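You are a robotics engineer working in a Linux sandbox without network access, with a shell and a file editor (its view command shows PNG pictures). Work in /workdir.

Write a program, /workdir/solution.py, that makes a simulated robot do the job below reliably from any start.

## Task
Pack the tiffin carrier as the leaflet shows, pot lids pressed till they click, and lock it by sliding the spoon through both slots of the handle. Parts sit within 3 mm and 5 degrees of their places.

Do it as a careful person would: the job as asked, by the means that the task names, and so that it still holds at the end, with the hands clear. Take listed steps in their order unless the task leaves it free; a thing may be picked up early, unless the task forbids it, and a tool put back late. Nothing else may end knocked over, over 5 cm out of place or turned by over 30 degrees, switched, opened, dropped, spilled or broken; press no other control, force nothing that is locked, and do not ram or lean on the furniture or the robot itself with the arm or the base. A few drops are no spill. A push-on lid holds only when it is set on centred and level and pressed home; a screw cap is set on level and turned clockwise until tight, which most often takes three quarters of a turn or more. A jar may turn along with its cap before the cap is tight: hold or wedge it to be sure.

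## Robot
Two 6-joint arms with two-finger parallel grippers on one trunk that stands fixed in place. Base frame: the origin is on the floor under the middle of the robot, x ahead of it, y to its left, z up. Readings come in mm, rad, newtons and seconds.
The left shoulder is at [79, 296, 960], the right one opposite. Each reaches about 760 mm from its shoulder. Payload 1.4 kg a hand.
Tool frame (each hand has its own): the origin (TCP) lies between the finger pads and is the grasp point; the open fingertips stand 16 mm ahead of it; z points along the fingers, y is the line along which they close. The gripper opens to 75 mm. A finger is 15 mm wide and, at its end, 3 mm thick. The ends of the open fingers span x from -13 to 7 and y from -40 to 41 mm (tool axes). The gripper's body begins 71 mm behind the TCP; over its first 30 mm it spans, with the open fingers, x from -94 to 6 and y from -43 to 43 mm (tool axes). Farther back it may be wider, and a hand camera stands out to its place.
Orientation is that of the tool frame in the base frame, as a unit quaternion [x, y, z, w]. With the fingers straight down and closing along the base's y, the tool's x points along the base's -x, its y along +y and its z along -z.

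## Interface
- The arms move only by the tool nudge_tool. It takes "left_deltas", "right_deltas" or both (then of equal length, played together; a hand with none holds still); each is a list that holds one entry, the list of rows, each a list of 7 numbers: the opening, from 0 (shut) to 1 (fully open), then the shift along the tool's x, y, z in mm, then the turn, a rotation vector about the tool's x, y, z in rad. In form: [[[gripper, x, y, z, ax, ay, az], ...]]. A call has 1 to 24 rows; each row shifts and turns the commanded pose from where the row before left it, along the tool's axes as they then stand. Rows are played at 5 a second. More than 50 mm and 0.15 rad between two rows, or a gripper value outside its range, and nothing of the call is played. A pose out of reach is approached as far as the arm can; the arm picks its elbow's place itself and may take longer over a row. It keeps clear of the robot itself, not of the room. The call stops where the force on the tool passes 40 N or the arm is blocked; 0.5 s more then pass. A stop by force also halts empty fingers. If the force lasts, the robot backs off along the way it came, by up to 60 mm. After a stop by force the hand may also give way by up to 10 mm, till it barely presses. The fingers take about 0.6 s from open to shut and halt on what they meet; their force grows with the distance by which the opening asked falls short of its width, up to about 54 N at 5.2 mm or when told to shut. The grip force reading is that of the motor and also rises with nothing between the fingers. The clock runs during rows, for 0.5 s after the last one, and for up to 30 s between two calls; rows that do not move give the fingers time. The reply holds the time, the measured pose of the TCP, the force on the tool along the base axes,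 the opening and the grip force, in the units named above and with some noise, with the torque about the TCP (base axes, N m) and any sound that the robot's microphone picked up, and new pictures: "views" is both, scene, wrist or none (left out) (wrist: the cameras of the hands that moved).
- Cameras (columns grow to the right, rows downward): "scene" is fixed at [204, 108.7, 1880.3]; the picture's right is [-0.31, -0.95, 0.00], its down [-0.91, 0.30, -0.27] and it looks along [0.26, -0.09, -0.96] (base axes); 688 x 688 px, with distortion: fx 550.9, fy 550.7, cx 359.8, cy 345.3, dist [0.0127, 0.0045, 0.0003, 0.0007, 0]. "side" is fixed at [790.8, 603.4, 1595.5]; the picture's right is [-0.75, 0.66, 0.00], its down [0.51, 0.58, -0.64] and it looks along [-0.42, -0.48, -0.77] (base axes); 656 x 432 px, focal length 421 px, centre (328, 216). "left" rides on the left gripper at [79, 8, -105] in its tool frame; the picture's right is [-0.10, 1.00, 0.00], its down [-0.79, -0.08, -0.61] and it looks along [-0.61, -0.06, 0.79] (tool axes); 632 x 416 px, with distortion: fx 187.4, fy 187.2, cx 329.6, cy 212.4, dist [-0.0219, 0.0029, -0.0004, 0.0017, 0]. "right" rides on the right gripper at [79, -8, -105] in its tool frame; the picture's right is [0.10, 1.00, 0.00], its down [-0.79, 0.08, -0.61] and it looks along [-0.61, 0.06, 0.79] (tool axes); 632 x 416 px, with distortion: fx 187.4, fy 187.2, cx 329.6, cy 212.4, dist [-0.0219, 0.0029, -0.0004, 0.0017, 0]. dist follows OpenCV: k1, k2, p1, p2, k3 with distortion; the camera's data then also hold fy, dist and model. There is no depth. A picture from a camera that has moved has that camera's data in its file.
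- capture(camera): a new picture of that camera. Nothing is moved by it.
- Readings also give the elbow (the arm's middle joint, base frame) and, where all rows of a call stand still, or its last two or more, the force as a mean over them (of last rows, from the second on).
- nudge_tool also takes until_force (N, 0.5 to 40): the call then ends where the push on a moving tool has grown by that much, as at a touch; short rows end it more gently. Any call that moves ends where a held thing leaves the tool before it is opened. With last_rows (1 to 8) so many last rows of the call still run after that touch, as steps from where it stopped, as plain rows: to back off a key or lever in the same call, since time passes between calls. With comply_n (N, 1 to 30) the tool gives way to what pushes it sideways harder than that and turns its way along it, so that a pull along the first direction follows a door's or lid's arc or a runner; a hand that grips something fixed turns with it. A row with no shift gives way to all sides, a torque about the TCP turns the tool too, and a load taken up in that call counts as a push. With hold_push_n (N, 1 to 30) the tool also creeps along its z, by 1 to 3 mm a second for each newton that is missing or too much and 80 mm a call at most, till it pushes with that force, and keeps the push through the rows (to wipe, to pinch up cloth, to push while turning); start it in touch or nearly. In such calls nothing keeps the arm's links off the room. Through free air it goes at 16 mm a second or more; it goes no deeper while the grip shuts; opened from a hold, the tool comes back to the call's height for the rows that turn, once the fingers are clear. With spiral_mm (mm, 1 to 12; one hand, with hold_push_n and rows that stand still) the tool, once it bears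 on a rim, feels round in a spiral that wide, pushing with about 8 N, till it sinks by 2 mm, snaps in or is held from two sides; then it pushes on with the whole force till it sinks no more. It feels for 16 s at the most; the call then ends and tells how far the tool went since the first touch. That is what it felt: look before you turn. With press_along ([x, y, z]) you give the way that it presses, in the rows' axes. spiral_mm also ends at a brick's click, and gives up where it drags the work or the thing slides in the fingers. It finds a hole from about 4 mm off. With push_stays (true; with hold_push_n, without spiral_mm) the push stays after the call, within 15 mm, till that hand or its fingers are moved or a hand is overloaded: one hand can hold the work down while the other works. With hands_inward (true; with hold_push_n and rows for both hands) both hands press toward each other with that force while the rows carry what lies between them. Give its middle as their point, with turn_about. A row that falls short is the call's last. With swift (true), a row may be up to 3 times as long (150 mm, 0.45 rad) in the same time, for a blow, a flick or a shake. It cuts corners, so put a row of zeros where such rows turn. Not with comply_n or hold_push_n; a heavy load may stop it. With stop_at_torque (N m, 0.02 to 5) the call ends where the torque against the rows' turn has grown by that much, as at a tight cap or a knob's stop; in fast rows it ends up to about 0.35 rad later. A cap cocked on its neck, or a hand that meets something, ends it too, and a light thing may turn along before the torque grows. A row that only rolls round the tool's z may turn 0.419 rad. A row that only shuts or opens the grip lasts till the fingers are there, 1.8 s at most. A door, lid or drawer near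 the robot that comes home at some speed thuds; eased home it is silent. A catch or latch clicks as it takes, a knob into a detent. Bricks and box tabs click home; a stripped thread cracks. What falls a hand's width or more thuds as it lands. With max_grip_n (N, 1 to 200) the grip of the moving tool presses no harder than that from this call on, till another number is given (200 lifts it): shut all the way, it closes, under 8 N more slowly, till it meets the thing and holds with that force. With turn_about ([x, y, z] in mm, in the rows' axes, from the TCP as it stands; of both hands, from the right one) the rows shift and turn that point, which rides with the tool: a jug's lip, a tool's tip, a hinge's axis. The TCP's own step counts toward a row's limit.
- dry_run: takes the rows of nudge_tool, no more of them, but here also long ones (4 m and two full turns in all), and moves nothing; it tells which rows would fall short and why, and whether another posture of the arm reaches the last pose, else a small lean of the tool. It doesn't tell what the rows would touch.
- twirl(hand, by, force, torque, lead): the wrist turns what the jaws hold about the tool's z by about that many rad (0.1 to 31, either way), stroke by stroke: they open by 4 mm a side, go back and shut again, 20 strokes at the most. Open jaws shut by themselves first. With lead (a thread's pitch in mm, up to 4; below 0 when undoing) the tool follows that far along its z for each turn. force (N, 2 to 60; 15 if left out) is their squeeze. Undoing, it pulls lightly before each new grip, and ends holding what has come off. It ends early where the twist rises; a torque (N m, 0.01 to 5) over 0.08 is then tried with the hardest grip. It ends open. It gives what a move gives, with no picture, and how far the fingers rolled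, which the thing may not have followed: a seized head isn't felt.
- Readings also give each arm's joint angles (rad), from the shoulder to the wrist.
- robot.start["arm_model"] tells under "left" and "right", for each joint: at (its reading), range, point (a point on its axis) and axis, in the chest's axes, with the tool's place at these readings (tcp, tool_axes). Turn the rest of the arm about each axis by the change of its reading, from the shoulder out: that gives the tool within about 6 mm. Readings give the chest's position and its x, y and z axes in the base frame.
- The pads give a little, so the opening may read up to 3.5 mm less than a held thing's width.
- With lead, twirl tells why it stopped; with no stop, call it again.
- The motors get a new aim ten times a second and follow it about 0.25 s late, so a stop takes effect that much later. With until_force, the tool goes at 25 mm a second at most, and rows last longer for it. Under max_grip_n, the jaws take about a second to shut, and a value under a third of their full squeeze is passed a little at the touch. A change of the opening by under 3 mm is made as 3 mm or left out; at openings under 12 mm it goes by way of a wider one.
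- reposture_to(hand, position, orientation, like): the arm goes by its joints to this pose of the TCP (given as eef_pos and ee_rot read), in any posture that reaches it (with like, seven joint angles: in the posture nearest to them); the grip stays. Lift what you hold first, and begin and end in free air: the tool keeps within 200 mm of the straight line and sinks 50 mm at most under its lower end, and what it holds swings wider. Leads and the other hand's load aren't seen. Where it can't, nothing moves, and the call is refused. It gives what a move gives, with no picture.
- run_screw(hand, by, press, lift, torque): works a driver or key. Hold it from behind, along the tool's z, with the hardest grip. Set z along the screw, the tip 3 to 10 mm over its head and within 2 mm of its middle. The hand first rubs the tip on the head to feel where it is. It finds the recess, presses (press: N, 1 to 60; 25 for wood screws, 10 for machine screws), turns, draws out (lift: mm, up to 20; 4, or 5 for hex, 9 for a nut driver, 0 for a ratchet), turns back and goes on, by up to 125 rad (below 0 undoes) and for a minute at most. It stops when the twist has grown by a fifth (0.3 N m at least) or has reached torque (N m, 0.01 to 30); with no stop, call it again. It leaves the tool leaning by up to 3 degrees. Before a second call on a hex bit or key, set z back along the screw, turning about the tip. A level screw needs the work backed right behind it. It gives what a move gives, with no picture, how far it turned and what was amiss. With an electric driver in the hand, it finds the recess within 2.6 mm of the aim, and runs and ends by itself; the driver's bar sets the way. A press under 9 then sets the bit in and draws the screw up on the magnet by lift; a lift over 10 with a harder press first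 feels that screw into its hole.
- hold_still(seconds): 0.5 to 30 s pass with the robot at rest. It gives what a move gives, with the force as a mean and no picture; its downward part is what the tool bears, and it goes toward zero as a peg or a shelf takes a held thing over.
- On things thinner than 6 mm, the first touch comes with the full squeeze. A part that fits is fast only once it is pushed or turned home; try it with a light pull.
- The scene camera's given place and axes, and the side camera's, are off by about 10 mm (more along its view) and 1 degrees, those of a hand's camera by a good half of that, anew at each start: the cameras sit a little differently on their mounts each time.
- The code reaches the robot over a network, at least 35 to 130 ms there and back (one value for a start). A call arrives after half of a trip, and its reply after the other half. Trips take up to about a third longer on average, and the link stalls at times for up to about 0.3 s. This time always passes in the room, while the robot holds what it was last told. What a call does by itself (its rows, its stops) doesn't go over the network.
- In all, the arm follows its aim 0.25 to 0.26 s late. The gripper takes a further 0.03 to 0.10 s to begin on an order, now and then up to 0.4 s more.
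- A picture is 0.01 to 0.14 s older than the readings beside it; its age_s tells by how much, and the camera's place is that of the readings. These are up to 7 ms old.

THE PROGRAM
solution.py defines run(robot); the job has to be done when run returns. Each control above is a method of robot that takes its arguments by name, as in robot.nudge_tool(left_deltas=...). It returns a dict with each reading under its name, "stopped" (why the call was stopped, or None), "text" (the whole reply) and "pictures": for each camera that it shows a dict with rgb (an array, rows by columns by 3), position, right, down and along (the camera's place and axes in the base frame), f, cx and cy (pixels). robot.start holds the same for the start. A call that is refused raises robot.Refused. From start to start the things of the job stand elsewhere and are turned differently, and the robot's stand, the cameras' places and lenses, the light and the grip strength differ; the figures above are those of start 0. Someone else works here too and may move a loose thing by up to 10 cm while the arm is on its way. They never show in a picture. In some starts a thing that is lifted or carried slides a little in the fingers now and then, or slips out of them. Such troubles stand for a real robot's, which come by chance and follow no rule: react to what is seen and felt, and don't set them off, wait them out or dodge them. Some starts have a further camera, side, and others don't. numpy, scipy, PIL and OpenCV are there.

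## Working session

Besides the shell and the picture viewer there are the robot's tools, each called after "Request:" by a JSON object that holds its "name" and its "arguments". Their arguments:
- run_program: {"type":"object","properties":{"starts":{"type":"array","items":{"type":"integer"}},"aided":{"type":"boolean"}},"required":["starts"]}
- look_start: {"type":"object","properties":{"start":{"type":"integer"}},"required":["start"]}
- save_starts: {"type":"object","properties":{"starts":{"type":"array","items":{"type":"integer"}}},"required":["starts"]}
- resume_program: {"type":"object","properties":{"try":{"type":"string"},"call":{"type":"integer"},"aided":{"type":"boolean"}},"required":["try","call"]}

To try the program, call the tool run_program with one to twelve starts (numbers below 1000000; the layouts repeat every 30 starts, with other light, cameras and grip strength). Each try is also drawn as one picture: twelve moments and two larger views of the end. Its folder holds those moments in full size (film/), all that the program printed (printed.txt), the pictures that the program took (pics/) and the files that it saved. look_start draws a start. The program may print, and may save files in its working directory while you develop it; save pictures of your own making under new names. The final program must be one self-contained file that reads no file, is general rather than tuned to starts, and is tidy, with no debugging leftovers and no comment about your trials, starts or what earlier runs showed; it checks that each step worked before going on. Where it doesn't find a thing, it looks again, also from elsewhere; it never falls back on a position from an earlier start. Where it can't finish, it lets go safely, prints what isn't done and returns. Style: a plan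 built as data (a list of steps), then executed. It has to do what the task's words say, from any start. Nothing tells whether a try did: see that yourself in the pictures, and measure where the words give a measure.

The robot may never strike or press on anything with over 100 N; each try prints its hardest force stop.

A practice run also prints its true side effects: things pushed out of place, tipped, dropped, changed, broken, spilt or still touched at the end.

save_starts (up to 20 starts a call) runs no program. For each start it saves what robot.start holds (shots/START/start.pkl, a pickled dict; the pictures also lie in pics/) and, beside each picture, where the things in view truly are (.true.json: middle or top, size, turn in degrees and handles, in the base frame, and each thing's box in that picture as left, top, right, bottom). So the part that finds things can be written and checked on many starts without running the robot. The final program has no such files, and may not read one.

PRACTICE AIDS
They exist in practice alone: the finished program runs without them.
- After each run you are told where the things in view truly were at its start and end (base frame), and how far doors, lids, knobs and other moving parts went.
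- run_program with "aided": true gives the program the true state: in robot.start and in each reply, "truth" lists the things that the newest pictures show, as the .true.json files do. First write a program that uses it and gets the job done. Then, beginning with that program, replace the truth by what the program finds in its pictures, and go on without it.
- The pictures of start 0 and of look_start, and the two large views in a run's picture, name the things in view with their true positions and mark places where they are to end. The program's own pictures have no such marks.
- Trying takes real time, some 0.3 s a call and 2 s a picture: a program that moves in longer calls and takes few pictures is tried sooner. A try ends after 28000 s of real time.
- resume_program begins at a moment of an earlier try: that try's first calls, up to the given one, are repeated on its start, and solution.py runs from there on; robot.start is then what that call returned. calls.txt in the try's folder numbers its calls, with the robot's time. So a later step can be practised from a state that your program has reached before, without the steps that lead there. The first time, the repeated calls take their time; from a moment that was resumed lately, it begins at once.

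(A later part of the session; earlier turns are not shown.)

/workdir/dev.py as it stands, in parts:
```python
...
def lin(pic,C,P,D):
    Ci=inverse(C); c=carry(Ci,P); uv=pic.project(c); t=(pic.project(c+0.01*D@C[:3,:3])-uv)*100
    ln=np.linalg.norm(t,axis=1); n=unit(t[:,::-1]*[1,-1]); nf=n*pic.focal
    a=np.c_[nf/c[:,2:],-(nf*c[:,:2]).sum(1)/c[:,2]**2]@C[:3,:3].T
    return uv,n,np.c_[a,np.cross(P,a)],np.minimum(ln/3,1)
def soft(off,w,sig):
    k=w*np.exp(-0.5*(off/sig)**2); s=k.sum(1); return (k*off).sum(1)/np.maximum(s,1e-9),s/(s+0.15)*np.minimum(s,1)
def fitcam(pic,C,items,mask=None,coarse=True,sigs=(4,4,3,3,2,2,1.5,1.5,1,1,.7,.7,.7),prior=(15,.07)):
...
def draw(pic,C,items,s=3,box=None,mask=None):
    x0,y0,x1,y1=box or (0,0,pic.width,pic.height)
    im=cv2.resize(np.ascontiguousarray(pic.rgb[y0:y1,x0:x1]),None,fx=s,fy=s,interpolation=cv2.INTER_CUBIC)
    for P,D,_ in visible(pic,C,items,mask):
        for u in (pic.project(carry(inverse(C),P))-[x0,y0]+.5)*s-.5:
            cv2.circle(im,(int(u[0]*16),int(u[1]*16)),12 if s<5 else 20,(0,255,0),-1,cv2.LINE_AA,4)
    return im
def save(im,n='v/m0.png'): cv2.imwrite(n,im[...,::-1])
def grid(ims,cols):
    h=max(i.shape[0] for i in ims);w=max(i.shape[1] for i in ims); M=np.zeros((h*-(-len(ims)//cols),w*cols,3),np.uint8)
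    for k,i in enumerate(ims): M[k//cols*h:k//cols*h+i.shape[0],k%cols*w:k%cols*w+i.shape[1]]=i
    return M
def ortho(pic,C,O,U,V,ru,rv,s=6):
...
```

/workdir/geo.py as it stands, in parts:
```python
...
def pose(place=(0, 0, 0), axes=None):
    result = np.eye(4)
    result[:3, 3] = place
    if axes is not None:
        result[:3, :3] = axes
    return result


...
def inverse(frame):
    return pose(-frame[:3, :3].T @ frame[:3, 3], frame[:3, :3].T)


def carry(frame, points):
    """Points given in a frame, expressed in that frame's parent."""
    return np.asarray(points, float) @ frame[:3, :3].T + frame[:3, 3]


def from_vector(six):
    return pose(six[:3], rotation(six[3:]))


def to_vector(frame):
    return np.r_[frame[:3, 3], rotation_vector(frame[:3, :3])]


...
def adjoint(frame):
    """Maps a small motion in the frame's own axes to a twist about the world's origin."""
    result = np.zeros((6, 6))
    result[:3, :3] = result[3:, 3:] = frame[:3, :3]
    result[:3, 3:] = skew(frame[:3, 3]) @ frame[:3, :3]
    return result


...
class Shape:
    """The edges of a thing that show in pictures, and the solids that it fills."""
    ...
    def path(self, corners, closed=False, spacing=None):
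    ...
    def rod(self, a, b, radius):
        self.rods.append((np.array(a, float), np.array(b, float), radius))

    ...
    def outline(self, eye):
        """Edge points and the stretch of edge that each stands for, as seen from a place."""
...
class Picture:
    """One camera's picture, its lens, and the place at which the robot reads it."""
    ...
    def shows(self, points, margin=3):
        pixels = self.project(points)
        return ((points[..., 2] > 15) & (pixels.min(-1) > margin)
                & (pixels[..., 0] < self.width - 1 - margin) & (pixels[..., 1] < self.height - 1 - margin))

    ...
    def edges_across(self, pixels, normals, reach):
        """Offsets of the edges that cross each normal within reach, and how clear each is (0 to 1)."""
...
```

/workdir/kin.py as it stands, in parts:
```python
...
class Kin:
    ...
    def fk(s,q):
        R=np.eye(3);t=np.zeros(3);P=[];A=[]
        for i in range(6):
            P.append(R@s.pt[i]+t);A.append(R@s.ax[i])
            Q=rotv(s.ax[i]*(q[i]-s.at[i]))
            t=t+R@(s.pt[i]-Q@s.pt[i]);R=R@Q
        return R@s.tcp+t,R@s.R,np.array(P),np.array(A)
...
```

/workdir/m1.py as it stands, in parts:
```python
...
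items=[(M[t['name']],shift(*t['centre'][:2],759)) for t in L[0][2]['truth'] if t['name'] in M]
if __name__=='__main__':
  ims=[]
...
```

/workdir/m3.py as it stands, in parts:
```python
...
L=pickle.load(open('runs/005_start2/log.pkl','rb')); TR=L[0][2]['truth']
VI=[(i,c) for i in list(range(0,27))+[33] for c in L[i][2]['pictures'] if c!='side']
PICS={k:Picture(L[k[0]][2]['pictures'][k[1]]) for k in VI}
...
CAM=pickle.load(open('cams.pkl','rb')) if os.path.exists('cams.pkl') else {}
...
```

View /workdir/v/m0.png

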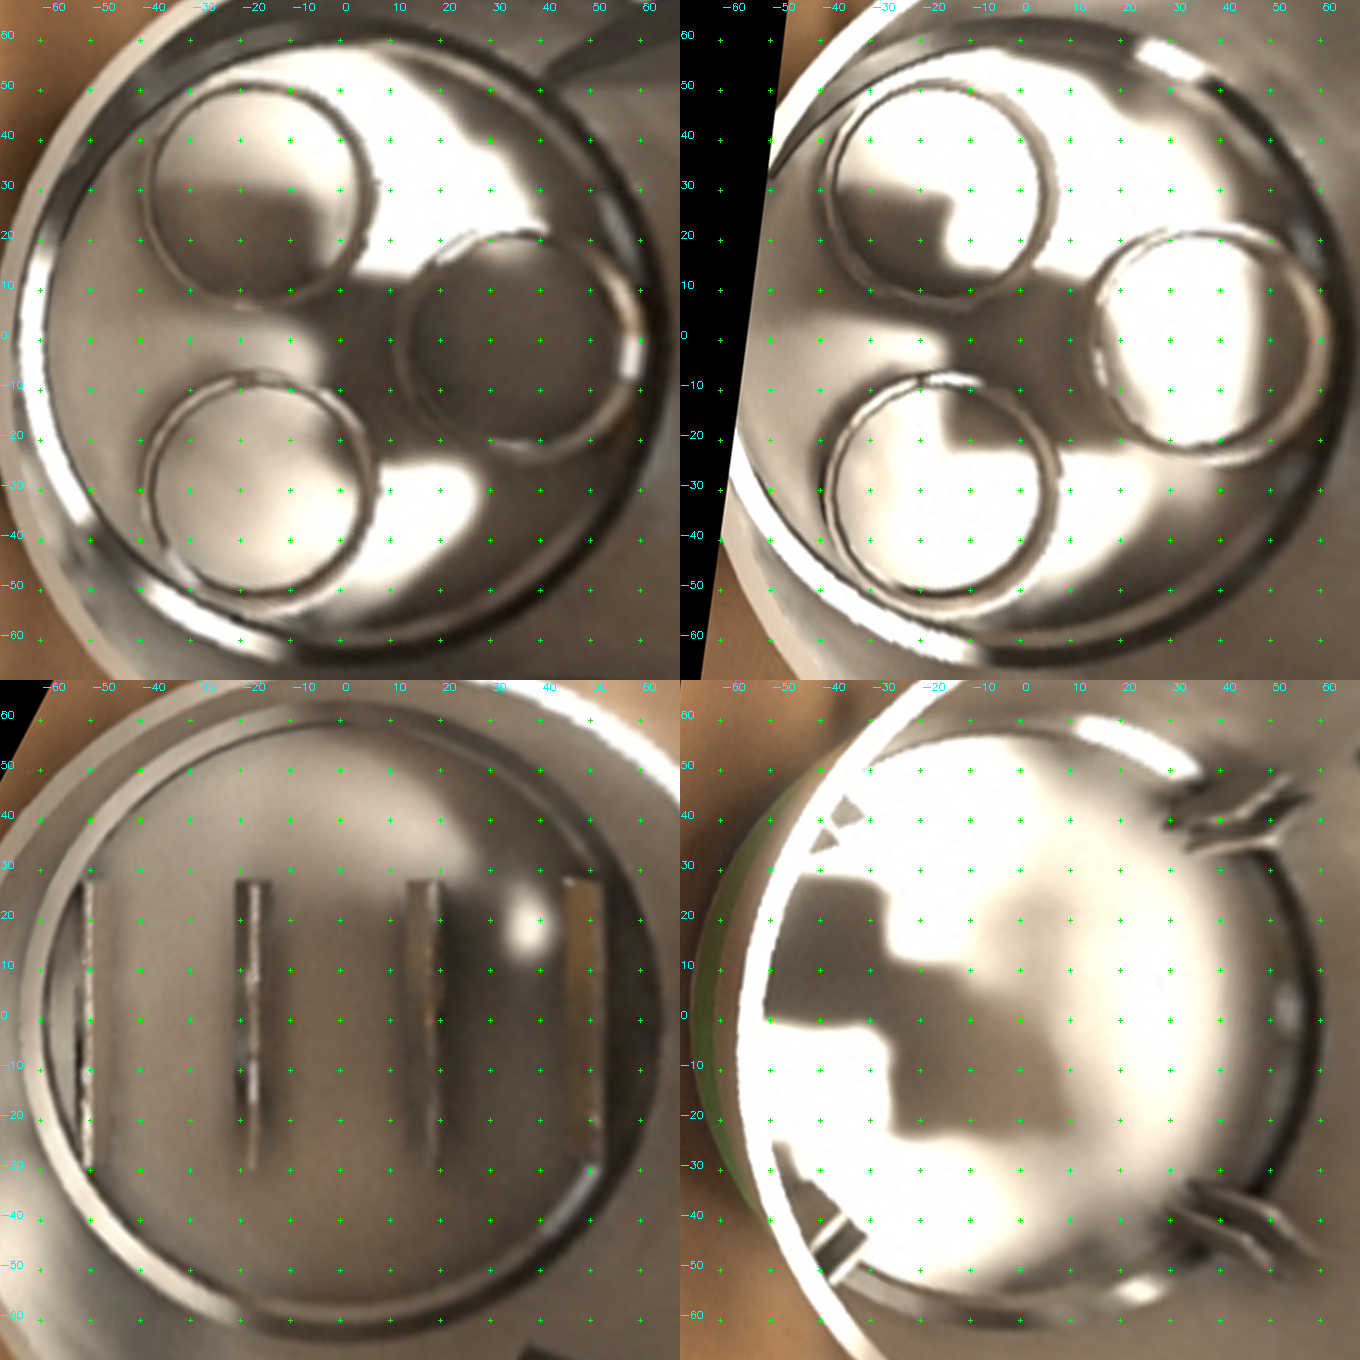

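Request:
{"name": "run_program", "arguments": {"starts": [2]}}

```text
start 2: the program ran to its end; ended at 39 s after 37 calls; force stops 0; side effects: none; picture: runs/009_start2/film.png
truly, at the start (base frame, mm): red tin middle [370.0, 295.0, 787.0], turned -90.0 degrees; chutney pot middle [320.0, -215.0, 776.0], turned 0.0 degrees; chutney pot middle [320.0, -285.0, 776.0], turned -90.0 degrees; chutney pot middle [320.0, -355.0, 776.0], turned -90.0 degrees; pitha roll middle [293.0, -440.0, 769.0], turned -90.0 degrees; cross divider middle [500.0, -240.0, 777.0], turned 0.0 degrees; orange laddoo middle [470.0, -367.0, 777.0], turned 0.0 degrees; white coconut laddoo middle [470.0, -437.0, 777.0], turned 0.0 degrees; green tin middle [530.0, 295.0, 787.0], turned -90.0 degrees; orange laddoo middle [540.0, -367.0, 777.0], turned 0.0 degrees; pitha roll middle [345.0, -440.0, 769.0], turned -90.0 degrees; pitha roll middle [397.0, -440.0, 769.0], turned -90.0 degrees; white coconut laddoo middle [540.0, -437.0, 777.0], turned 0.0 degrees; carrier lid middle [514.0, 147.0, 771.0], turned 2.0 degrees; carrier handle middle [360.0, -50.0, 798.0], turned -90.0 degrees; locking spoon middle [275.0, -72.0, 775.0], turned -90.0 degrees
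truly, at the end (base frame, mm): red tin middle [370.0, 295.0, 787.0], turned -90.0 degrees; chutney pot middle [320.0, -215.0, 776.0], turned 0.0 degrees; chutney pot middle [320.0, -285.0, 776.0], turned -90.0 degrees; chutney pot middle [320.0, -355.0, 776.0], turned -90.0 degrees; pitha roll middle [293.0, -440.0, 769.0], turned -90.0 degrees; cross divider middle [500.0, -240.0, 777.0], turned 0.0 degrees; orange laddoo middle [470.0, -367.0, 777.0], turned 0.0 degrees; white coconut laddoo middle [470.0, -437.0, 777.0], turned 0.0 degrees; green tin middle [530.0, 295.0, 787.0], turned -90.0 degrees; orange laddoo middle [540.0, -367.0, 777.0], turned 0.0 degrees; pitha roll middle [345.0, -440.0, 769.0], turned -90.0 degrees; pitha roll middle [397.0, -440.0, 769.0], turned -90.0 degrees; white coconut laddoo middle [540.0, -437.0, 777.0], turned 0.0 degrees; carrier lid middle [514.0, 147.0, 771.0], turned 2.0 degrees; carrier handle middle [360.0, -50.0, 798.0], turned -90.0 degrees; locking spoon middle [275.0, -72.0, 775.0], turned -90.0 degrees
```

```bash
cd /workdir && export OMP_NUM_THREADS=1; cut -c1-110 runs/009_start2/out.txt | grep -c UNREACH; cat > t.py <<'EOF'
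from dev import *
L=pickle.load(open('runs/009_start2/log.pkl','rb'))
ims=[]
for i,e in enumerate(L):
    if e[0].startswith('tt'):
        im=cv2.resize(e[2]['pictures']['left']['rgb'][0:300,150:500],None,fx=1.3,fy=1.3,interpolation=cv2.INTER_CUBIC); cv2.putText(im,f'{i} {e[0]}',(4,14),0,.5,(0,255,255)); ims.append(im)
save(grid(ims[:12],4))
EOF
python3 t.py
```

```text
0
```

View /workdir/v/m0.png

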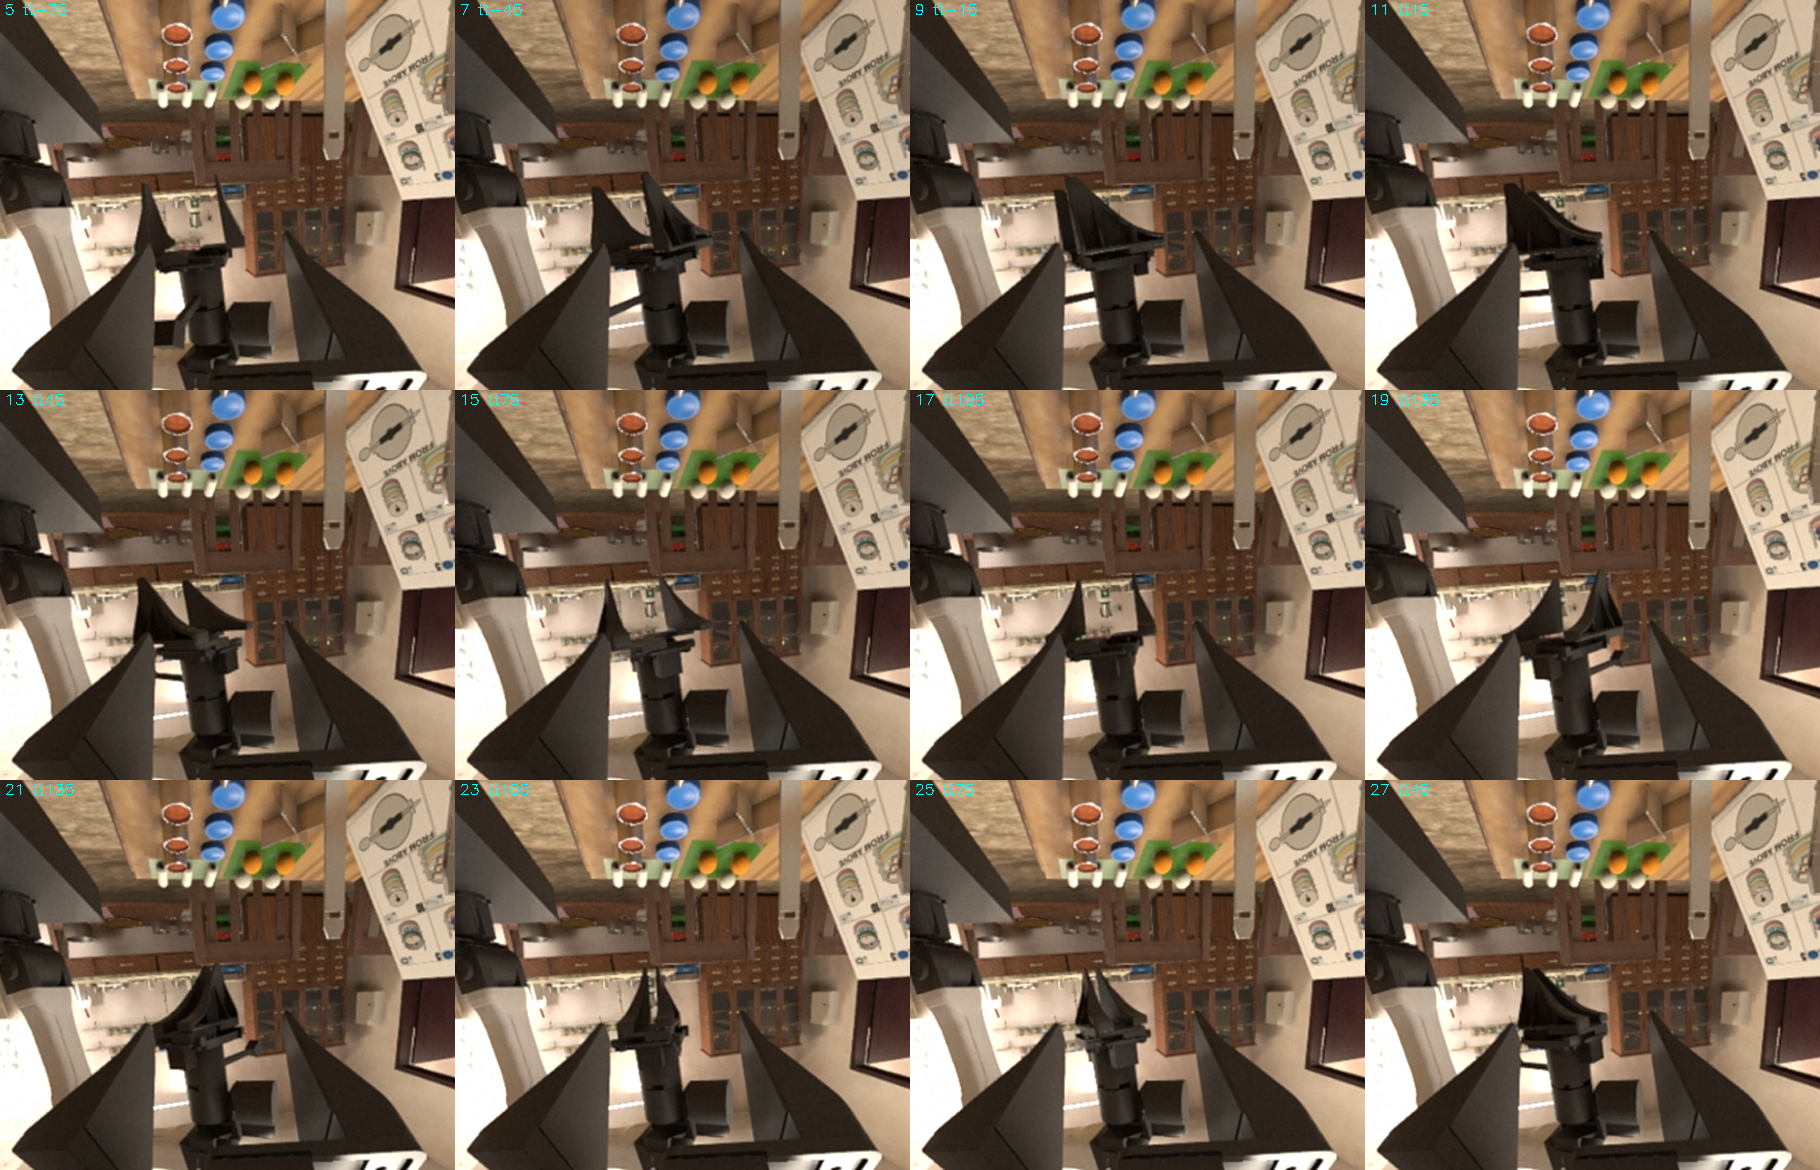

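```bash
cd /workdir && export OMP_NUM_THREADS=1; cat > a2.py <<'EOF'
from m3 import *
from kin import Kin
from scipy.optimize import least_squares
S=L[0][2]; KK={h:Kin(S['arm_model'][h],np.array([0,0,960.])) for h in('left','right')}; XX={}
def fkT(h,q):
    p,R,P,A=KK[h].fk(q); return pose(p,R)
def qof(r,h): return np.array(r[h+'_joint angles'])[KK[h].idx]
def corr(r,h,x=None):
    x=XX[h] if x is None else x; q=qof(r,h); T0=fkT(h,q); dq=x[:6].copy()
    p,R,P,A=KK[h].fk(q); c=carry(T0,[-44,0,-110])
    for j in(3,4): dq[j]+=x[18]*A[j]@np.cross(c-P[j],[0,0,-9.81*.9])/1000
    return from_vector(x[12:18])@fkT(h,q+dq)@inverse(T0)
def tool(r,h): return corr(r,h)@pose(r[h+'_eef_pos'],Rotation.from_quat(r[h+'_ee_rot']).as_matrix())
def cam(r,h,pic,x=None):
    x=XX[h] if x is None else x; return corr(r,h,x)@pic.read_pose@from_vector(x[6:12])
for h in KK:
    keys=[k for k in VI if k[1]==h]
    def res(x):
        o=[]
        for k in keys:
            e=to_vector(inverse(cam(L[k[0]][2],h,PICS[k],x))@CAM[k]); o.append(np.r_[e[:3],np.degrees(e[3:])*4]*2)
        return np.r_[np.concatenate(o),x[:6]/.03,x[6:9]/6,x[9:12]/.012,x[12:15]/8,x[15:18]/.003,x[18]/.02]
    XX[h]=least_squares(res,np.zeros(19),loss='soft_l1',x_scale='jac').x
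    print(h,np.degrees(XX[h][:6]),XX[h][6:9],np.degrees(XX[h][9:12]),XX[h][12:15],np.degrees(XX[h][18]))
EOF
cat > t.py <<'EOF'
from a2 import *
M=pickle.load(open('runs/009_start2/log.pkl','rb')); ims=[]
for i,pl,off in((11,'xz',0),(27,'xz',0),(29,'xz',0),(23,'yz',0),(17,'yz',0),(35,'yz',0)):
    r=M[i][2]; rr=M[i-1][2]; pic=Picture(r['pictures']['left']); pic.rgb=(255*(pic.rgb/255)**.55).astype(np.uint8); C=inverse(tool(rr,'right'))@cam(rr,'left',pic)
    print(i,C[:3,3])
    ims.append(ortho(pic,C,[0,0,0],X if pl=='xz' else Y,-Z,(-110,90) if pl=='xz' else(-100,100),(-30,190),3))
save(grid(ims,3))
EOF
python3 t.py
```

```text
left [ 0.63  0.5   0.14  2.49  0.77 -1.01] [10.39  2.42  6.76] [-0.6   0.09  0.09] [14.85  2.34  4.34] 1.2776775165433882
right [ 0.15  0.45 -0.17  1.97  0.95  1.07] [-2.47  6.79  7.08] [ 0.97 -0.66 -0.13] [15.15  0.12 -0.91] 0.8362663779614051
11 [-99.24 313.81 -31.79]
27 [-250.62  242.61  -31.98]
29 [-100.17  313.56  -31.33]
23 [-357.02  -57.48  -33.73]
17 [-357.    -55.26  -32.49]
35 [268.87  57.71 -33.53]
```

View /workdir/v/m0.png

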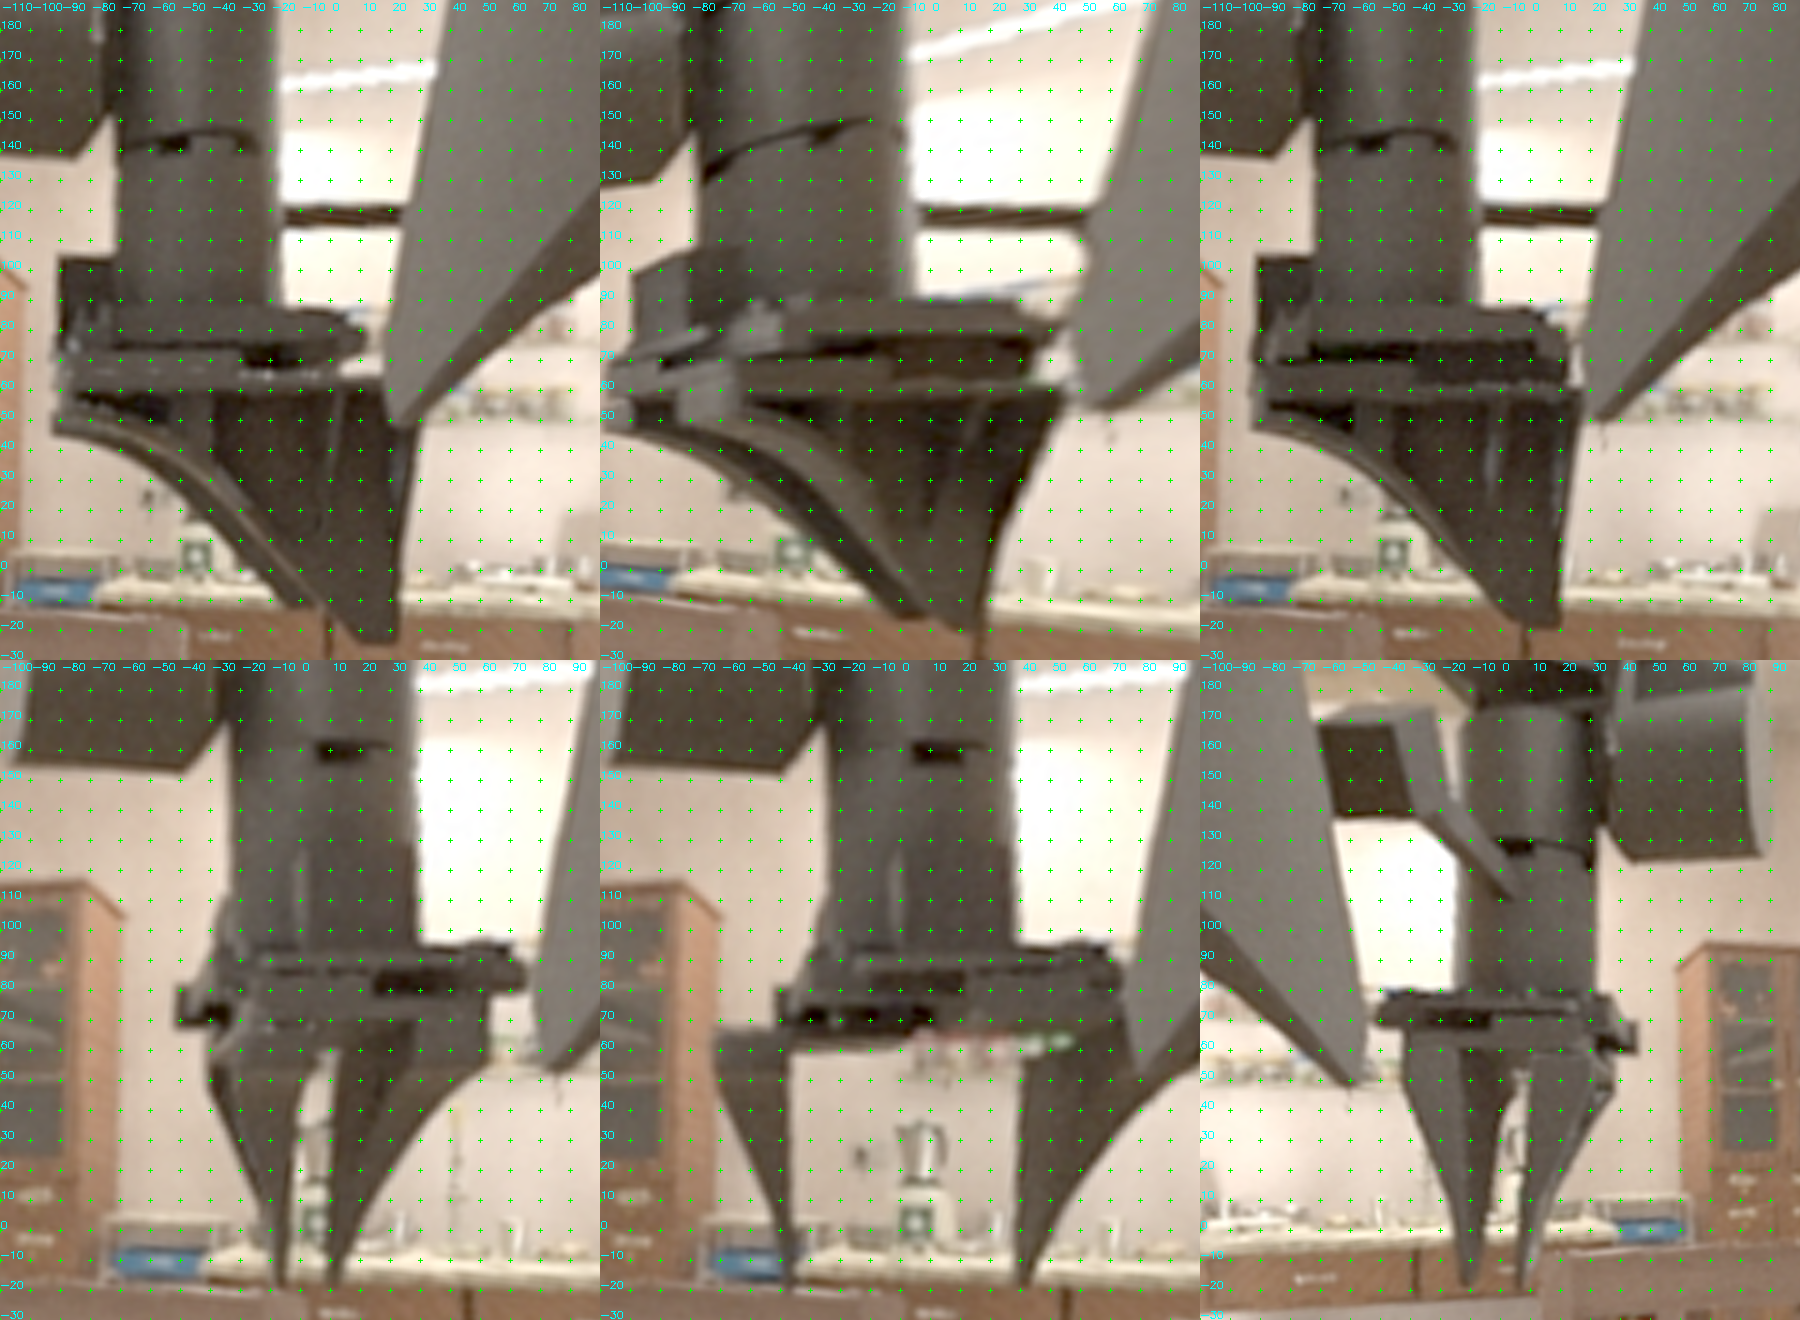

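```bash
cd /workdir && export OMP_NUM_THREADS=1; cat > t.py <<'EOF'
from a2 import *
M=pickle.load(open('runs/007_start2/log.pkl','rb')); ims=[]
for i,h in((11,'right'),(15,'right'),(17,'left'),(22,'left')):
    r=M[i][2]; pic=Picture(r['pictures'][h]); pic.rgb=(255*(pic.rgb/255)**.55).astype(np.uint8); C=inverse(tool(r,h))@cam(r,h,pic); g=r[h+'_finger_gap']/2
    print(i,h,g,to_vector(C),to_vector(inverse(tool(r,h))@corr(r,h)@pic.read_pose))
    s=Shape()
    for k in(1,-1):
        s.path(np.array([[7,g,-62],[7,g,16],[7,g+3,16],[7,g+6,0],[7,g+10,-15],[7,g+22,-58],[7,g+22,-62]])*[1,k,1],True)
    ims.append(draw(pic,C,[(s,np.eye(4))],2,(120,150,560,416)))
save(grid(ims,2))
EOF
python3 t.py
```

```text
left [ 0.63  0.5   0.14  2.49  0.77 -1.01] [10.39  2.42  6.76] [-0.6   0.09  0.09] [14.85  2.34  4.34] 1.2776775165433882
right [ 0.15  0.45 -0.17  1.97  0.95  1.07] [-2.47  6.79  7.08] [ 0.97 -0.66 -0.13] [15.15  0.12 -0.91] 0.8362663779614051
11 right 37.5 [  70.45   -9.63 -103.05   -0.51   -0.48    1.42] [  80.35   -8.12 -104.5    -0.53   -0.48    1.42]
15 right 7.5 [  70.13   -9.64 -103.11   -0.51   -0.48    1.42] [  80.03   -8.13 -104.56   -0.53   -0.48    1.42]
17 left 37.5 [  72.86   16.46 -100.     -0.51   -0.55    1.6 ] [  79.89    6.71 -103.85   -0.5    -0.55    1.6 ]
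22 left 0.0 [  72.98   16.71 -100.11   -0.51   -0.55    1.6 ] [  80.01    6.96 -103.97   -0.5    -0.55    1.6 ]
```

View /workdir/v/m0.png

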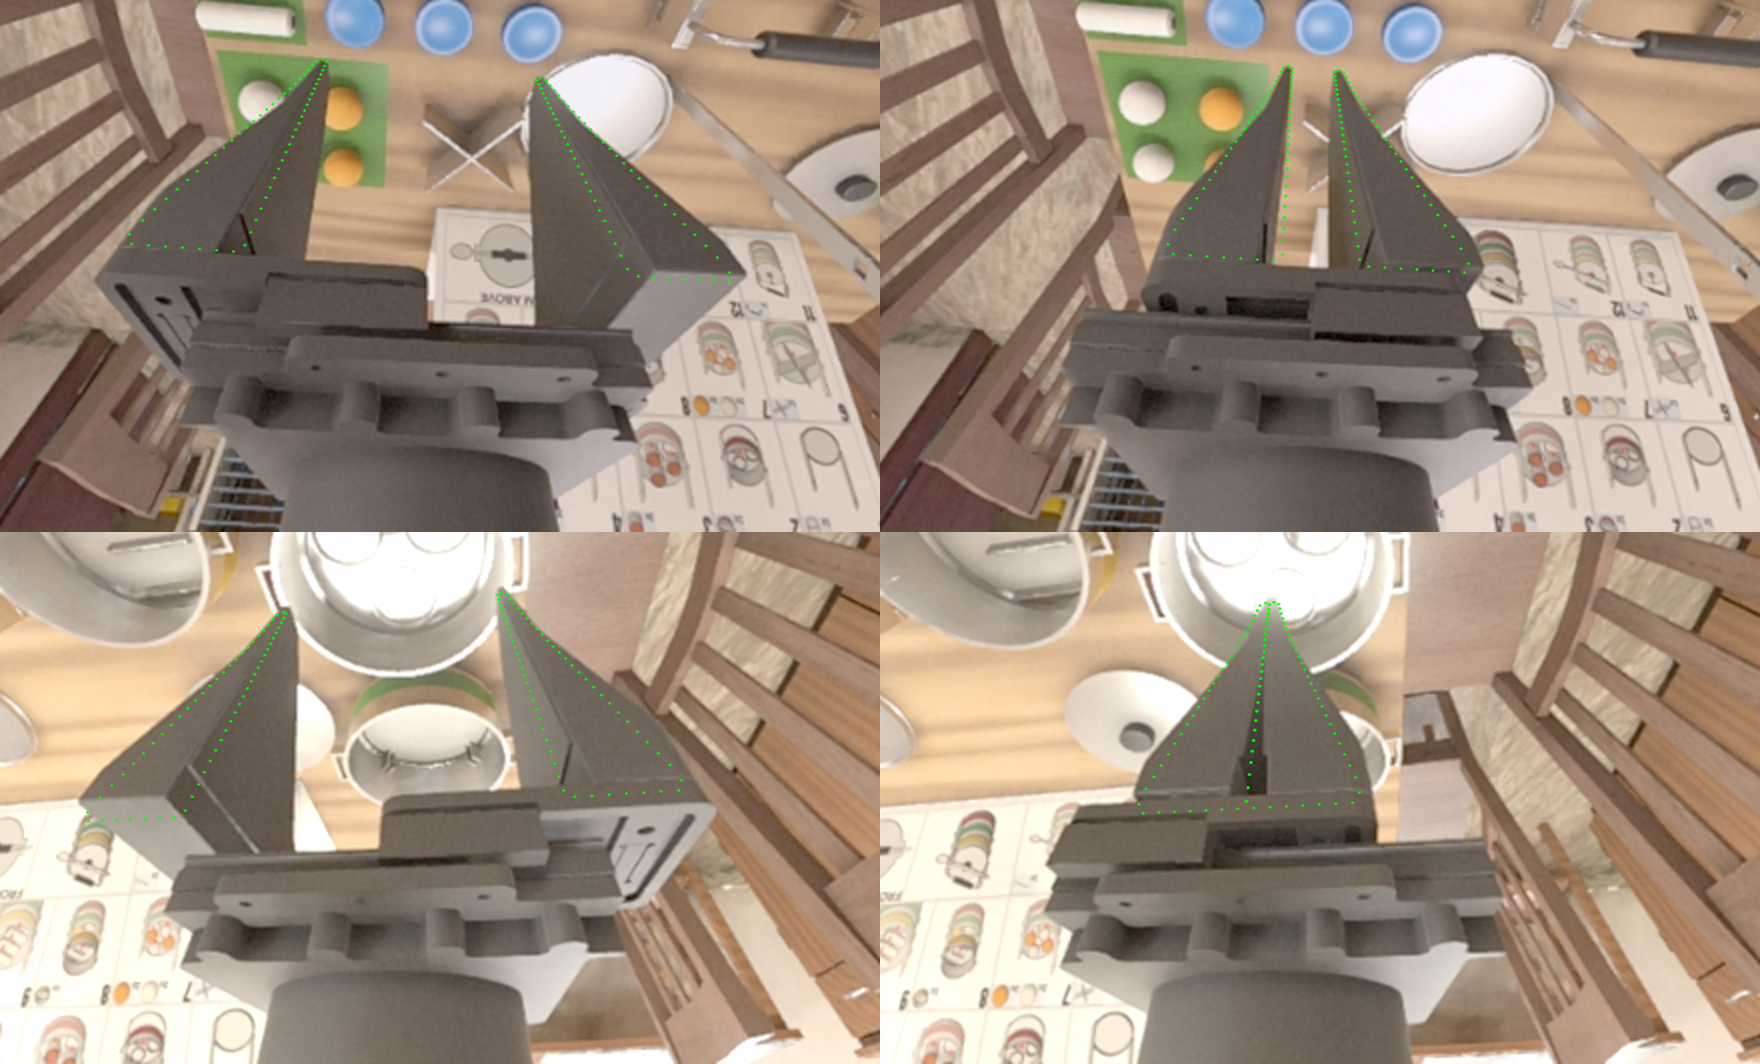

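```bash
cd /workdir && export OMP_NUM_THREADS=1; cat > g1.py <<'EOF'
from dev import *
import glob,os,json
ZO=[14,8,0,-10,-22,-34,-44,-52]; ZI=[14,8,0,-10,-20,-30]
def verts(x):
    O=np.c_[x[0]+x[1]*(np.array(ZO)-16)/50,x[2:10],ZO]; I=np.c_[x[10:16],x[16]+x[17]*(16-np.array(ZI))/50,ZI]
    tip=np.array([[x[18],0.7,x[19]],[x[18],2.3,x[19]]])
    base=np.array([[x[20],5,x[21]],[x[20],20,x[21]]]); side=np.array([[3,x[22],x[23]],[-14,x[22],x[23]]])
    car=np.array([[x[24],-8,x[25]],[x[24],-34,x[25]]]); end=np.array([[x[26],x[27],-63],[x[26],x[27],-69]])
    return O,I,tip,base,side,car,end
X0=np.array([7,0,3,4.3,6,8.5,12,15.5,19,22, -7,-11,-19,-28,-37,-47, 0,1.5, 7,16, 7,-59, 22.5,-59, 7,-62, 7,-38, -44,28.5],float)
SD=np.array([1,2,1,1,1,1,1,1,1,1, 3,3,3,3,3,3, .5,1, .3,.3, 3,3, 3,3, 3,3, 3,3, .5,1])
def model(x,g,h):
    O,I,tip,base,side,car,end=verts(x); s=Shape(); m=1 if h=='right' else -1
    def add(v,k,n):
        v=(v+[0,g,0])*[1,k*m,1]
        for a,b in zip(v[:-1],v[1:]): s.path([a,b],spacing=np.linalg.norm(b-a)/n)
    for k in(1,-1):
        add(O,k,4); add(tip,k,1)
        if g>20: add(I,k,4)
    add(base,1,6)
    if g>30: add(side,1,6); add(car,-1,8); add(end,-1,3)
    s.rod([x[28],0,-92],[x[28],0,-104],x[29])
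    return s
def entry(r,h):
    pic=Picture(r['pictures'][h]); T=pose(r[h+'_eef_pos'],Rotation.from_quat(r[h+'_ee_rot']).as_matrix())
    return pic,r[h+'_finger_gap']/2,inverse(T)@pic.read_pose
G={}
for n in range(30):
    S=pickle.load(open(f'shots/{n}/start.pkl','rb'))
    for h in('left','right'): G[n,h]=[entry(S,h)]
for f in glob.glob('runs/008_*/log.pkl')+['runs/007_start2/log.pkl']:
    n=int(f.split('start')[1].split('/')[0]); M=pickle.load(open(f,'rb'))
    for e in (M[1:] if n!=2 else M[11:]):
        for h in('left','right'):
            if h in e[2].get('pictures',{}): G[n,h].append(entry(e[2],h))
NOM={h:from_vector(np.mean([to_vector(e[2]) for k in G if k[1]==h for e in G[k]],0)) for h in('left','right')}
if __name__=='__main__':
    for h in NOM: print(h,to_vector(NOM[h]),np.std([to_vector(e[2]) for k in G if k[1]==h for e in G[k]],0),'\n',NOM[h])
    x=X0.copy(); MT={}
    if os.path.exists('g1.pkl'): x,MT=pickle.load(open('g1.pkl','rb'))
    for k in G:
        pic,g,_=G[k][0]; it=[(model(x,g,k[1]),np.eye(4))]
        best=[fitcam(pic,NOM[k[1]],it,prior=(7,.015),sigs=(3,2,2,1.5,1.5,1,1,1))]+([fitcam(pic,MT[k],it,None,False,(2,1.5,1,1,1),prior=(7,.015))] if k in MT else [])
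        MT[k]=max(best,key=lambda b:b[1])[0]
    for sg in(2,2,1.5,1.5,1,1,1,.7,.7,.7,.7,.7):
        N=len(x); Hs=np.diag(1/SD**2)*10; gs=(X0-x)/SD**2*10; back=[]; Q={}
        for k in G:
            C=MT[k]; Lm=np.diag([1/36]*3+[1/.011**2]*3); Hc=Lm.copy(); gc=-Lm@to_vector(inverse(NOM[k[1]])@C); B=np.zeros((6,N)); q=[]
            for pic,g,_ in G[k]:
                P,D=model(x,g,k[1]).outline(C[:3,3]); uv,n,J,w=lin(pic,C,P,D); w=w*pic.shows(carry(inverse(C),P))
                key=(round(g),k[1])
                if key not in Q: Q[key]=np.array([(model(x+1e-3*e,g,k[1]).outline(C[:3,3])[0]-P)*1e3 for e in np.eye(N)])
                Js=np.einsum('pnc,nc->np',Q[key],J[:,:3]); Jc=-J@adjoint(C); off,st=pic.edges_across(uv,n,int(2.5*sg+1)); r,kk=soft(off,st,sg); q.append(kk.mean()); kk=kk*w*3
                Hc+=Jc.T@(Jc*kk[:,None]); B+=Jc.T@(Js*kk[:,None]); gc+=Jc.T@(kk*r); Hs+=Js.T@(Js*kk[:,None]); gs+=Js.T@(kk*r)
            Hi=np.linalg.inv(Hc); Hs-=B.T@Hi@B; gs-=B.T@Hi@gc; back.append((k,Hi,B,gc,np.mean(q),np.sqrt((kk*r*r).sum()/kk.sum())))
        ds=np.linalg.solve(Hs,gs); x=x+ds
        for k,Hi,B,gc,_,_ in back: MT[k]=MT[k]@from_vector(Hi@(gc-B@ds))
    print(x); print('q',np.array([b[4] for b in back]),'\nrms',np.array([b[5] for b in back]))
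    for h in NOM:
        E=np.array([to_vector(inverse(NOM[h])@MT[k]) for k in G if k[1]==h])*[1,1,1,57.3,57.3,57.3]; print(h,E.mean(0),E.std(0),np.abs(E).max(0),E[2])
    pickle.dump((x,MT),open('g1.pkl','wb'))
    save(grid([draw(G[k][j][0],MT[k],[(model(x,G[k][j][1],k[1]),np.eye(4))],2,(120,140,560,416)) for k,j in(((2,'left'),1),((2,'right'),2),((4,'right'),2),((13,'left'),1))],2))
EOF
python3 g1.py >/dev/null; python3 g1.py
```

```text
left [  79.33    7.38 -103.51   -0.5    -0.55    1.6 ] [1.02 0.88 0.75 0.   0.   0.  ] 
 [[  -0.1    -0.79   -0.61   79.33]
 [   1.     -0.08   -0.06    7.38]
 [  -0.     -0.61    0.79 -103.51]
 [   0.      0.      0.      1.  ]]
right [  79.33   -7.81 -105.36   -0.53   -0.48    1.42] [0.47 0.29 0.45 0.   0.   0.  ] 
 [[   0.1    -0.79   -0.61   79.33]
 [   1.      0.08    0.06   -7.81]
 [   0.     -0.61    0.79 -105.36]
 [   0.      0.      0.      1.  ]]
[  6.78  -0.48   2.16   3.19   4.52   6.28  11.11  16.05  20.1   23.07  -5.93 -12.59 -20.25 -28.29 -36.48 -44.82  -0.91   2.     6.97  15.99   7.62 -58.94  22.79 -59.
   7.86 -60.86   8.5  -37.11 -43.89  27.99]
q [0.57 0.51 0.51 0.53 0.43 0.46 0.5  0.51 0.61 0.58 0.6  0.62 0.62 0.55 0.55 0.56 0.58 0.52 0.59 0.51 0.53 0.55 0.57 0.6  0.54 0.54 0.61 0.61 0.53 0.52 0.57 0.54 0.55
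 0.61 0.52 0.54 0.61 0.63 0.58 0.62 0.62 0.53 0.58 0.62 0.6  0.58 0.57 0.57 0.5  0.53 0.59 0.58 0.56 0.6  0.61 0.51 0.55 0.56 0.48 0.56] 
rms [0.23 0.26 0.38 0.27 0.31 0.29 0.32 0.26 0.15 0.22 0.21 0.22 0.2  0.25 0.27 0.19 0.21 0.26 0.22 0.22 0.21 0.18 0.21 0.19 0.22 0.18 0.22 0.22 0.3  0.22 0.21 0.24 0.24
 0.26 0.28 0.17 0.25 0.19 0.22 0.17 0.21 0.18 0.26 0.2  0.21 0.24 0.25 0.22 0.24 0.22 0.19 0.27 0.24 0.22 0.2  0.2  0.2  0.17 0.4  0.23]
left [ 0.99 -0.79  4.22  0.12  0.02 -0.1 ] [3.43 2.67 7.94 0.35 0.35 0.38] [ 8.87  5.93 19.17  0.93  0.69  0.98] [ 8.87  4.61  8.73 -0.23  0.2  -0.22]
right [-0.66 -2.98  6.05  0.11 -0.13 -0.06] [3.38 3.73 7.55 0.42 0.31 0.32] [ 8.38  8.92 20.1   0.9   0.93  0.83] [-2.28  4.52 10.82  0.84 -0.93  0.36]
```

View /workdir/v/m0.png

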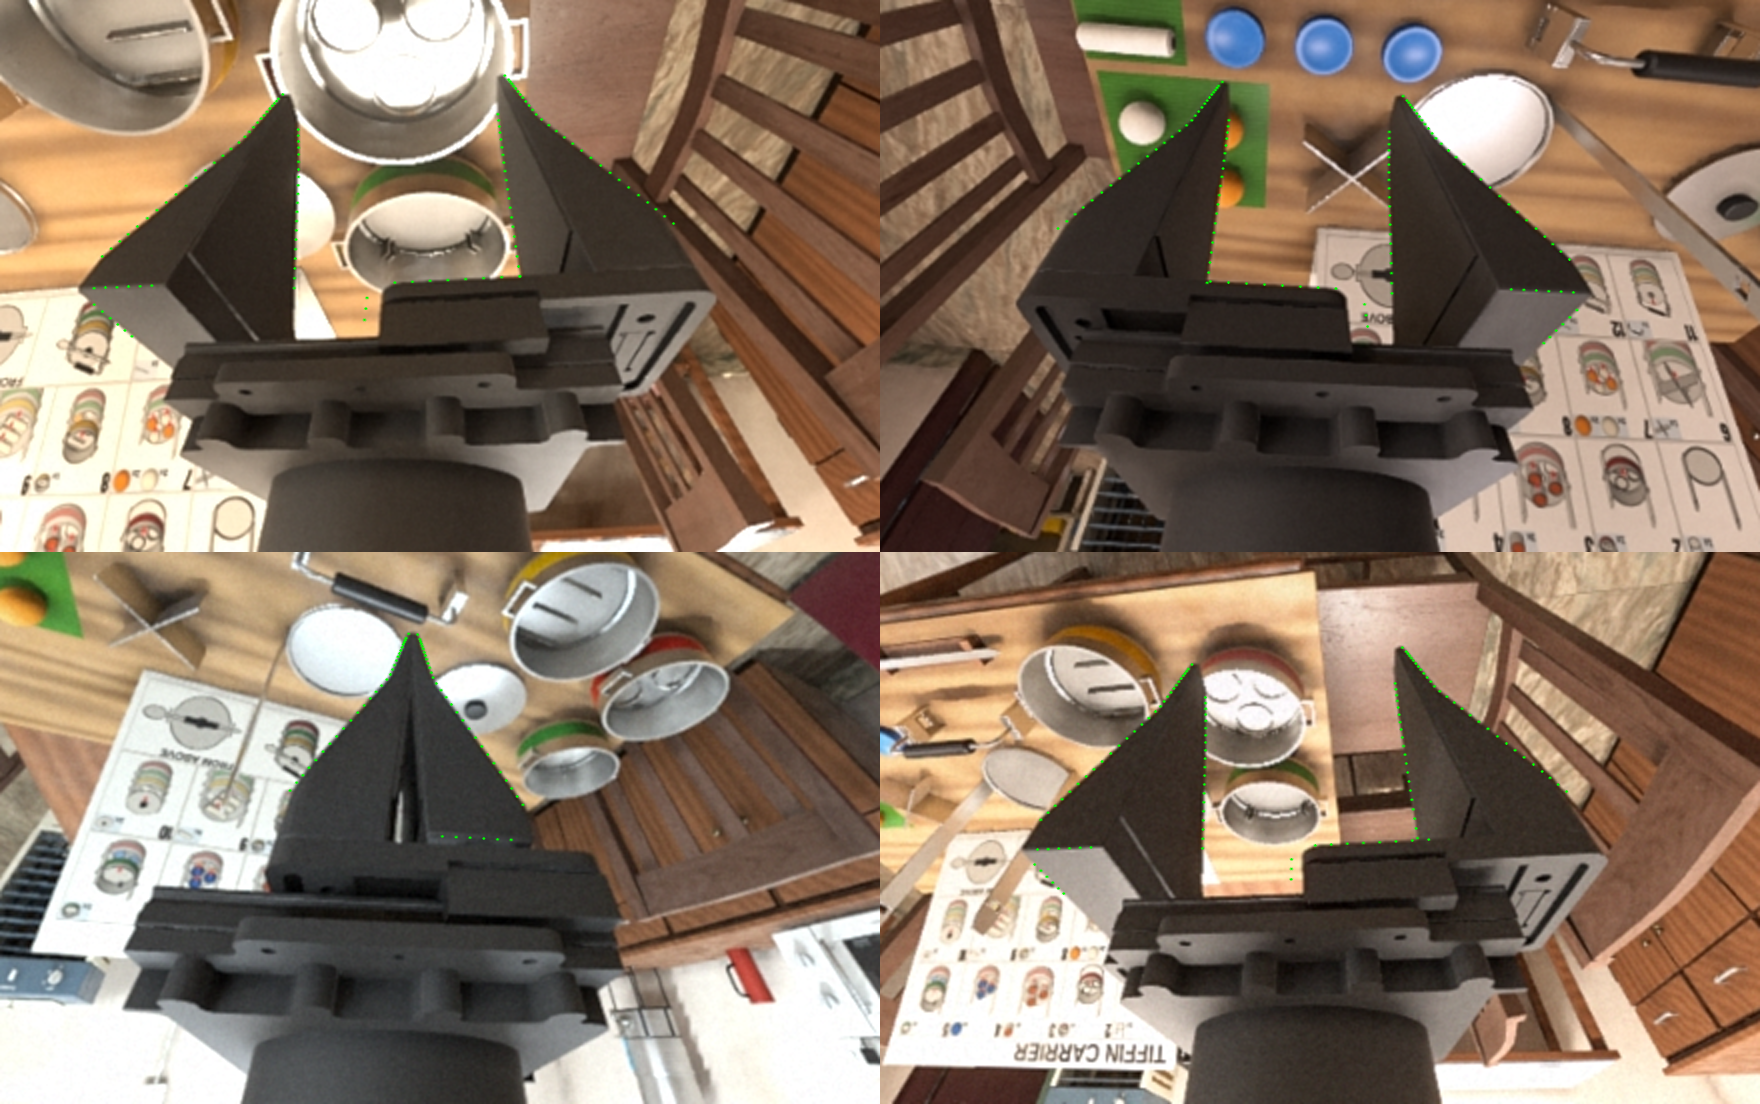

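```bash
cd /workdir && export OMP_NUM_THREADS=1; python3 - <<'EOF'
import re,pickle,numpy as np
s=open('g1.py').read()
s=s.replace("7,-38, -44,28.5],float)","7,-33.5, -44,28.5,0],float)").replace("3,3, .5,1])","3,3, .5,1,3])").replace("    def add(v,k,n):","    if g<0.2: g=g+x[30]\n    def add(v,k,n):")
open('g1.py','w').write(s)
x,MT=pickle.load(open('g1.pkl','rb')); x=np.r_[x,0]; x[27]=-33.5; pickle.dump((x,MT),open('g1.pkl','wb'))
EOF
python3 g1.py >/dev/null; python3 g1.py > /dev/null; python3 g1.py | tail -10
```

```text
 [   0.     -0.61    0.79 -105.36]
 [   0.      0.      0.      1.  ]]
[  6.73  -0.38   3.1    4.15   5.53   7.21  11.95  16.93  21.04  24.08  -4.98 -11.74 -19.84 -28.07 -36.4  -44.92  -0.25   2.22   6.95  15.97   7.49 -60.9   24.15 -61.11
   7.8  -62.88   4.57 -35.14 -43.84  28.4   -1.03]
q [0.58 0.53 0.55 0.54 0.54 0.58 0.52 0.54 0.64 0.6  0.62 0.64 0.64 0.57 0.59 0.58 0.6  0.54 0.61 0.52 0.55 0.57 0.57 0.6  0.57 0.57 0.64 0.63 0.56 0.54 0.58 0.56 0.58
 0.65 0.54 0.56 0.65 0.66 0.6  0.63 0.66 0.55 0.62 0.64 0.63 0.61 0.61 0.6  0.51 0.55 0.6  0.61 0.6  0.62 0.64 0.54 0.57 0.58 0.5  0.58] 
rms [0.19 0.2  0.29 0.22 0.19 0.22 0.28 0.24 0.21 0.17 0.18 0.22 0.22 0.24 0.25 0.17 0.21 0.19 0.2  0.23 0.21 0.18 0.23 0.2  0.23 0.18 0.19 0.2  0.28 0.22 0.19 0.24 0.17
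 0.23 0.29 0.18 0.2  0.18 0.22 0.17 0.2  0.17 0.22 0.19 0.16 0.21 0.24 0.2  0.25 0.23 0.18 0.22 0.23 0.15 0.2  0.19 0.2  0.17 0.35 0.25]
left [ 1.16 -0.34  0.8   0.1  -0.04 -0.09] [3.36 2.76 8.12 0.35 0.34 0.35] [ 9.1   6.57 16.11  0.88  0.75  1.  ] [ 9.1   5.21  5.26 -0.19  0.18 -0.23]
right [-0.63 -2.55  2.62  0.1  -0.14 -0.04] [3.17 3.84 7.71 0.43 0.39 0.35] [ 8.44  8.69 16.97  0.92  1.04  0.75] [-2.04  5.22  7.33  0.92 -1.04  0.43]
```

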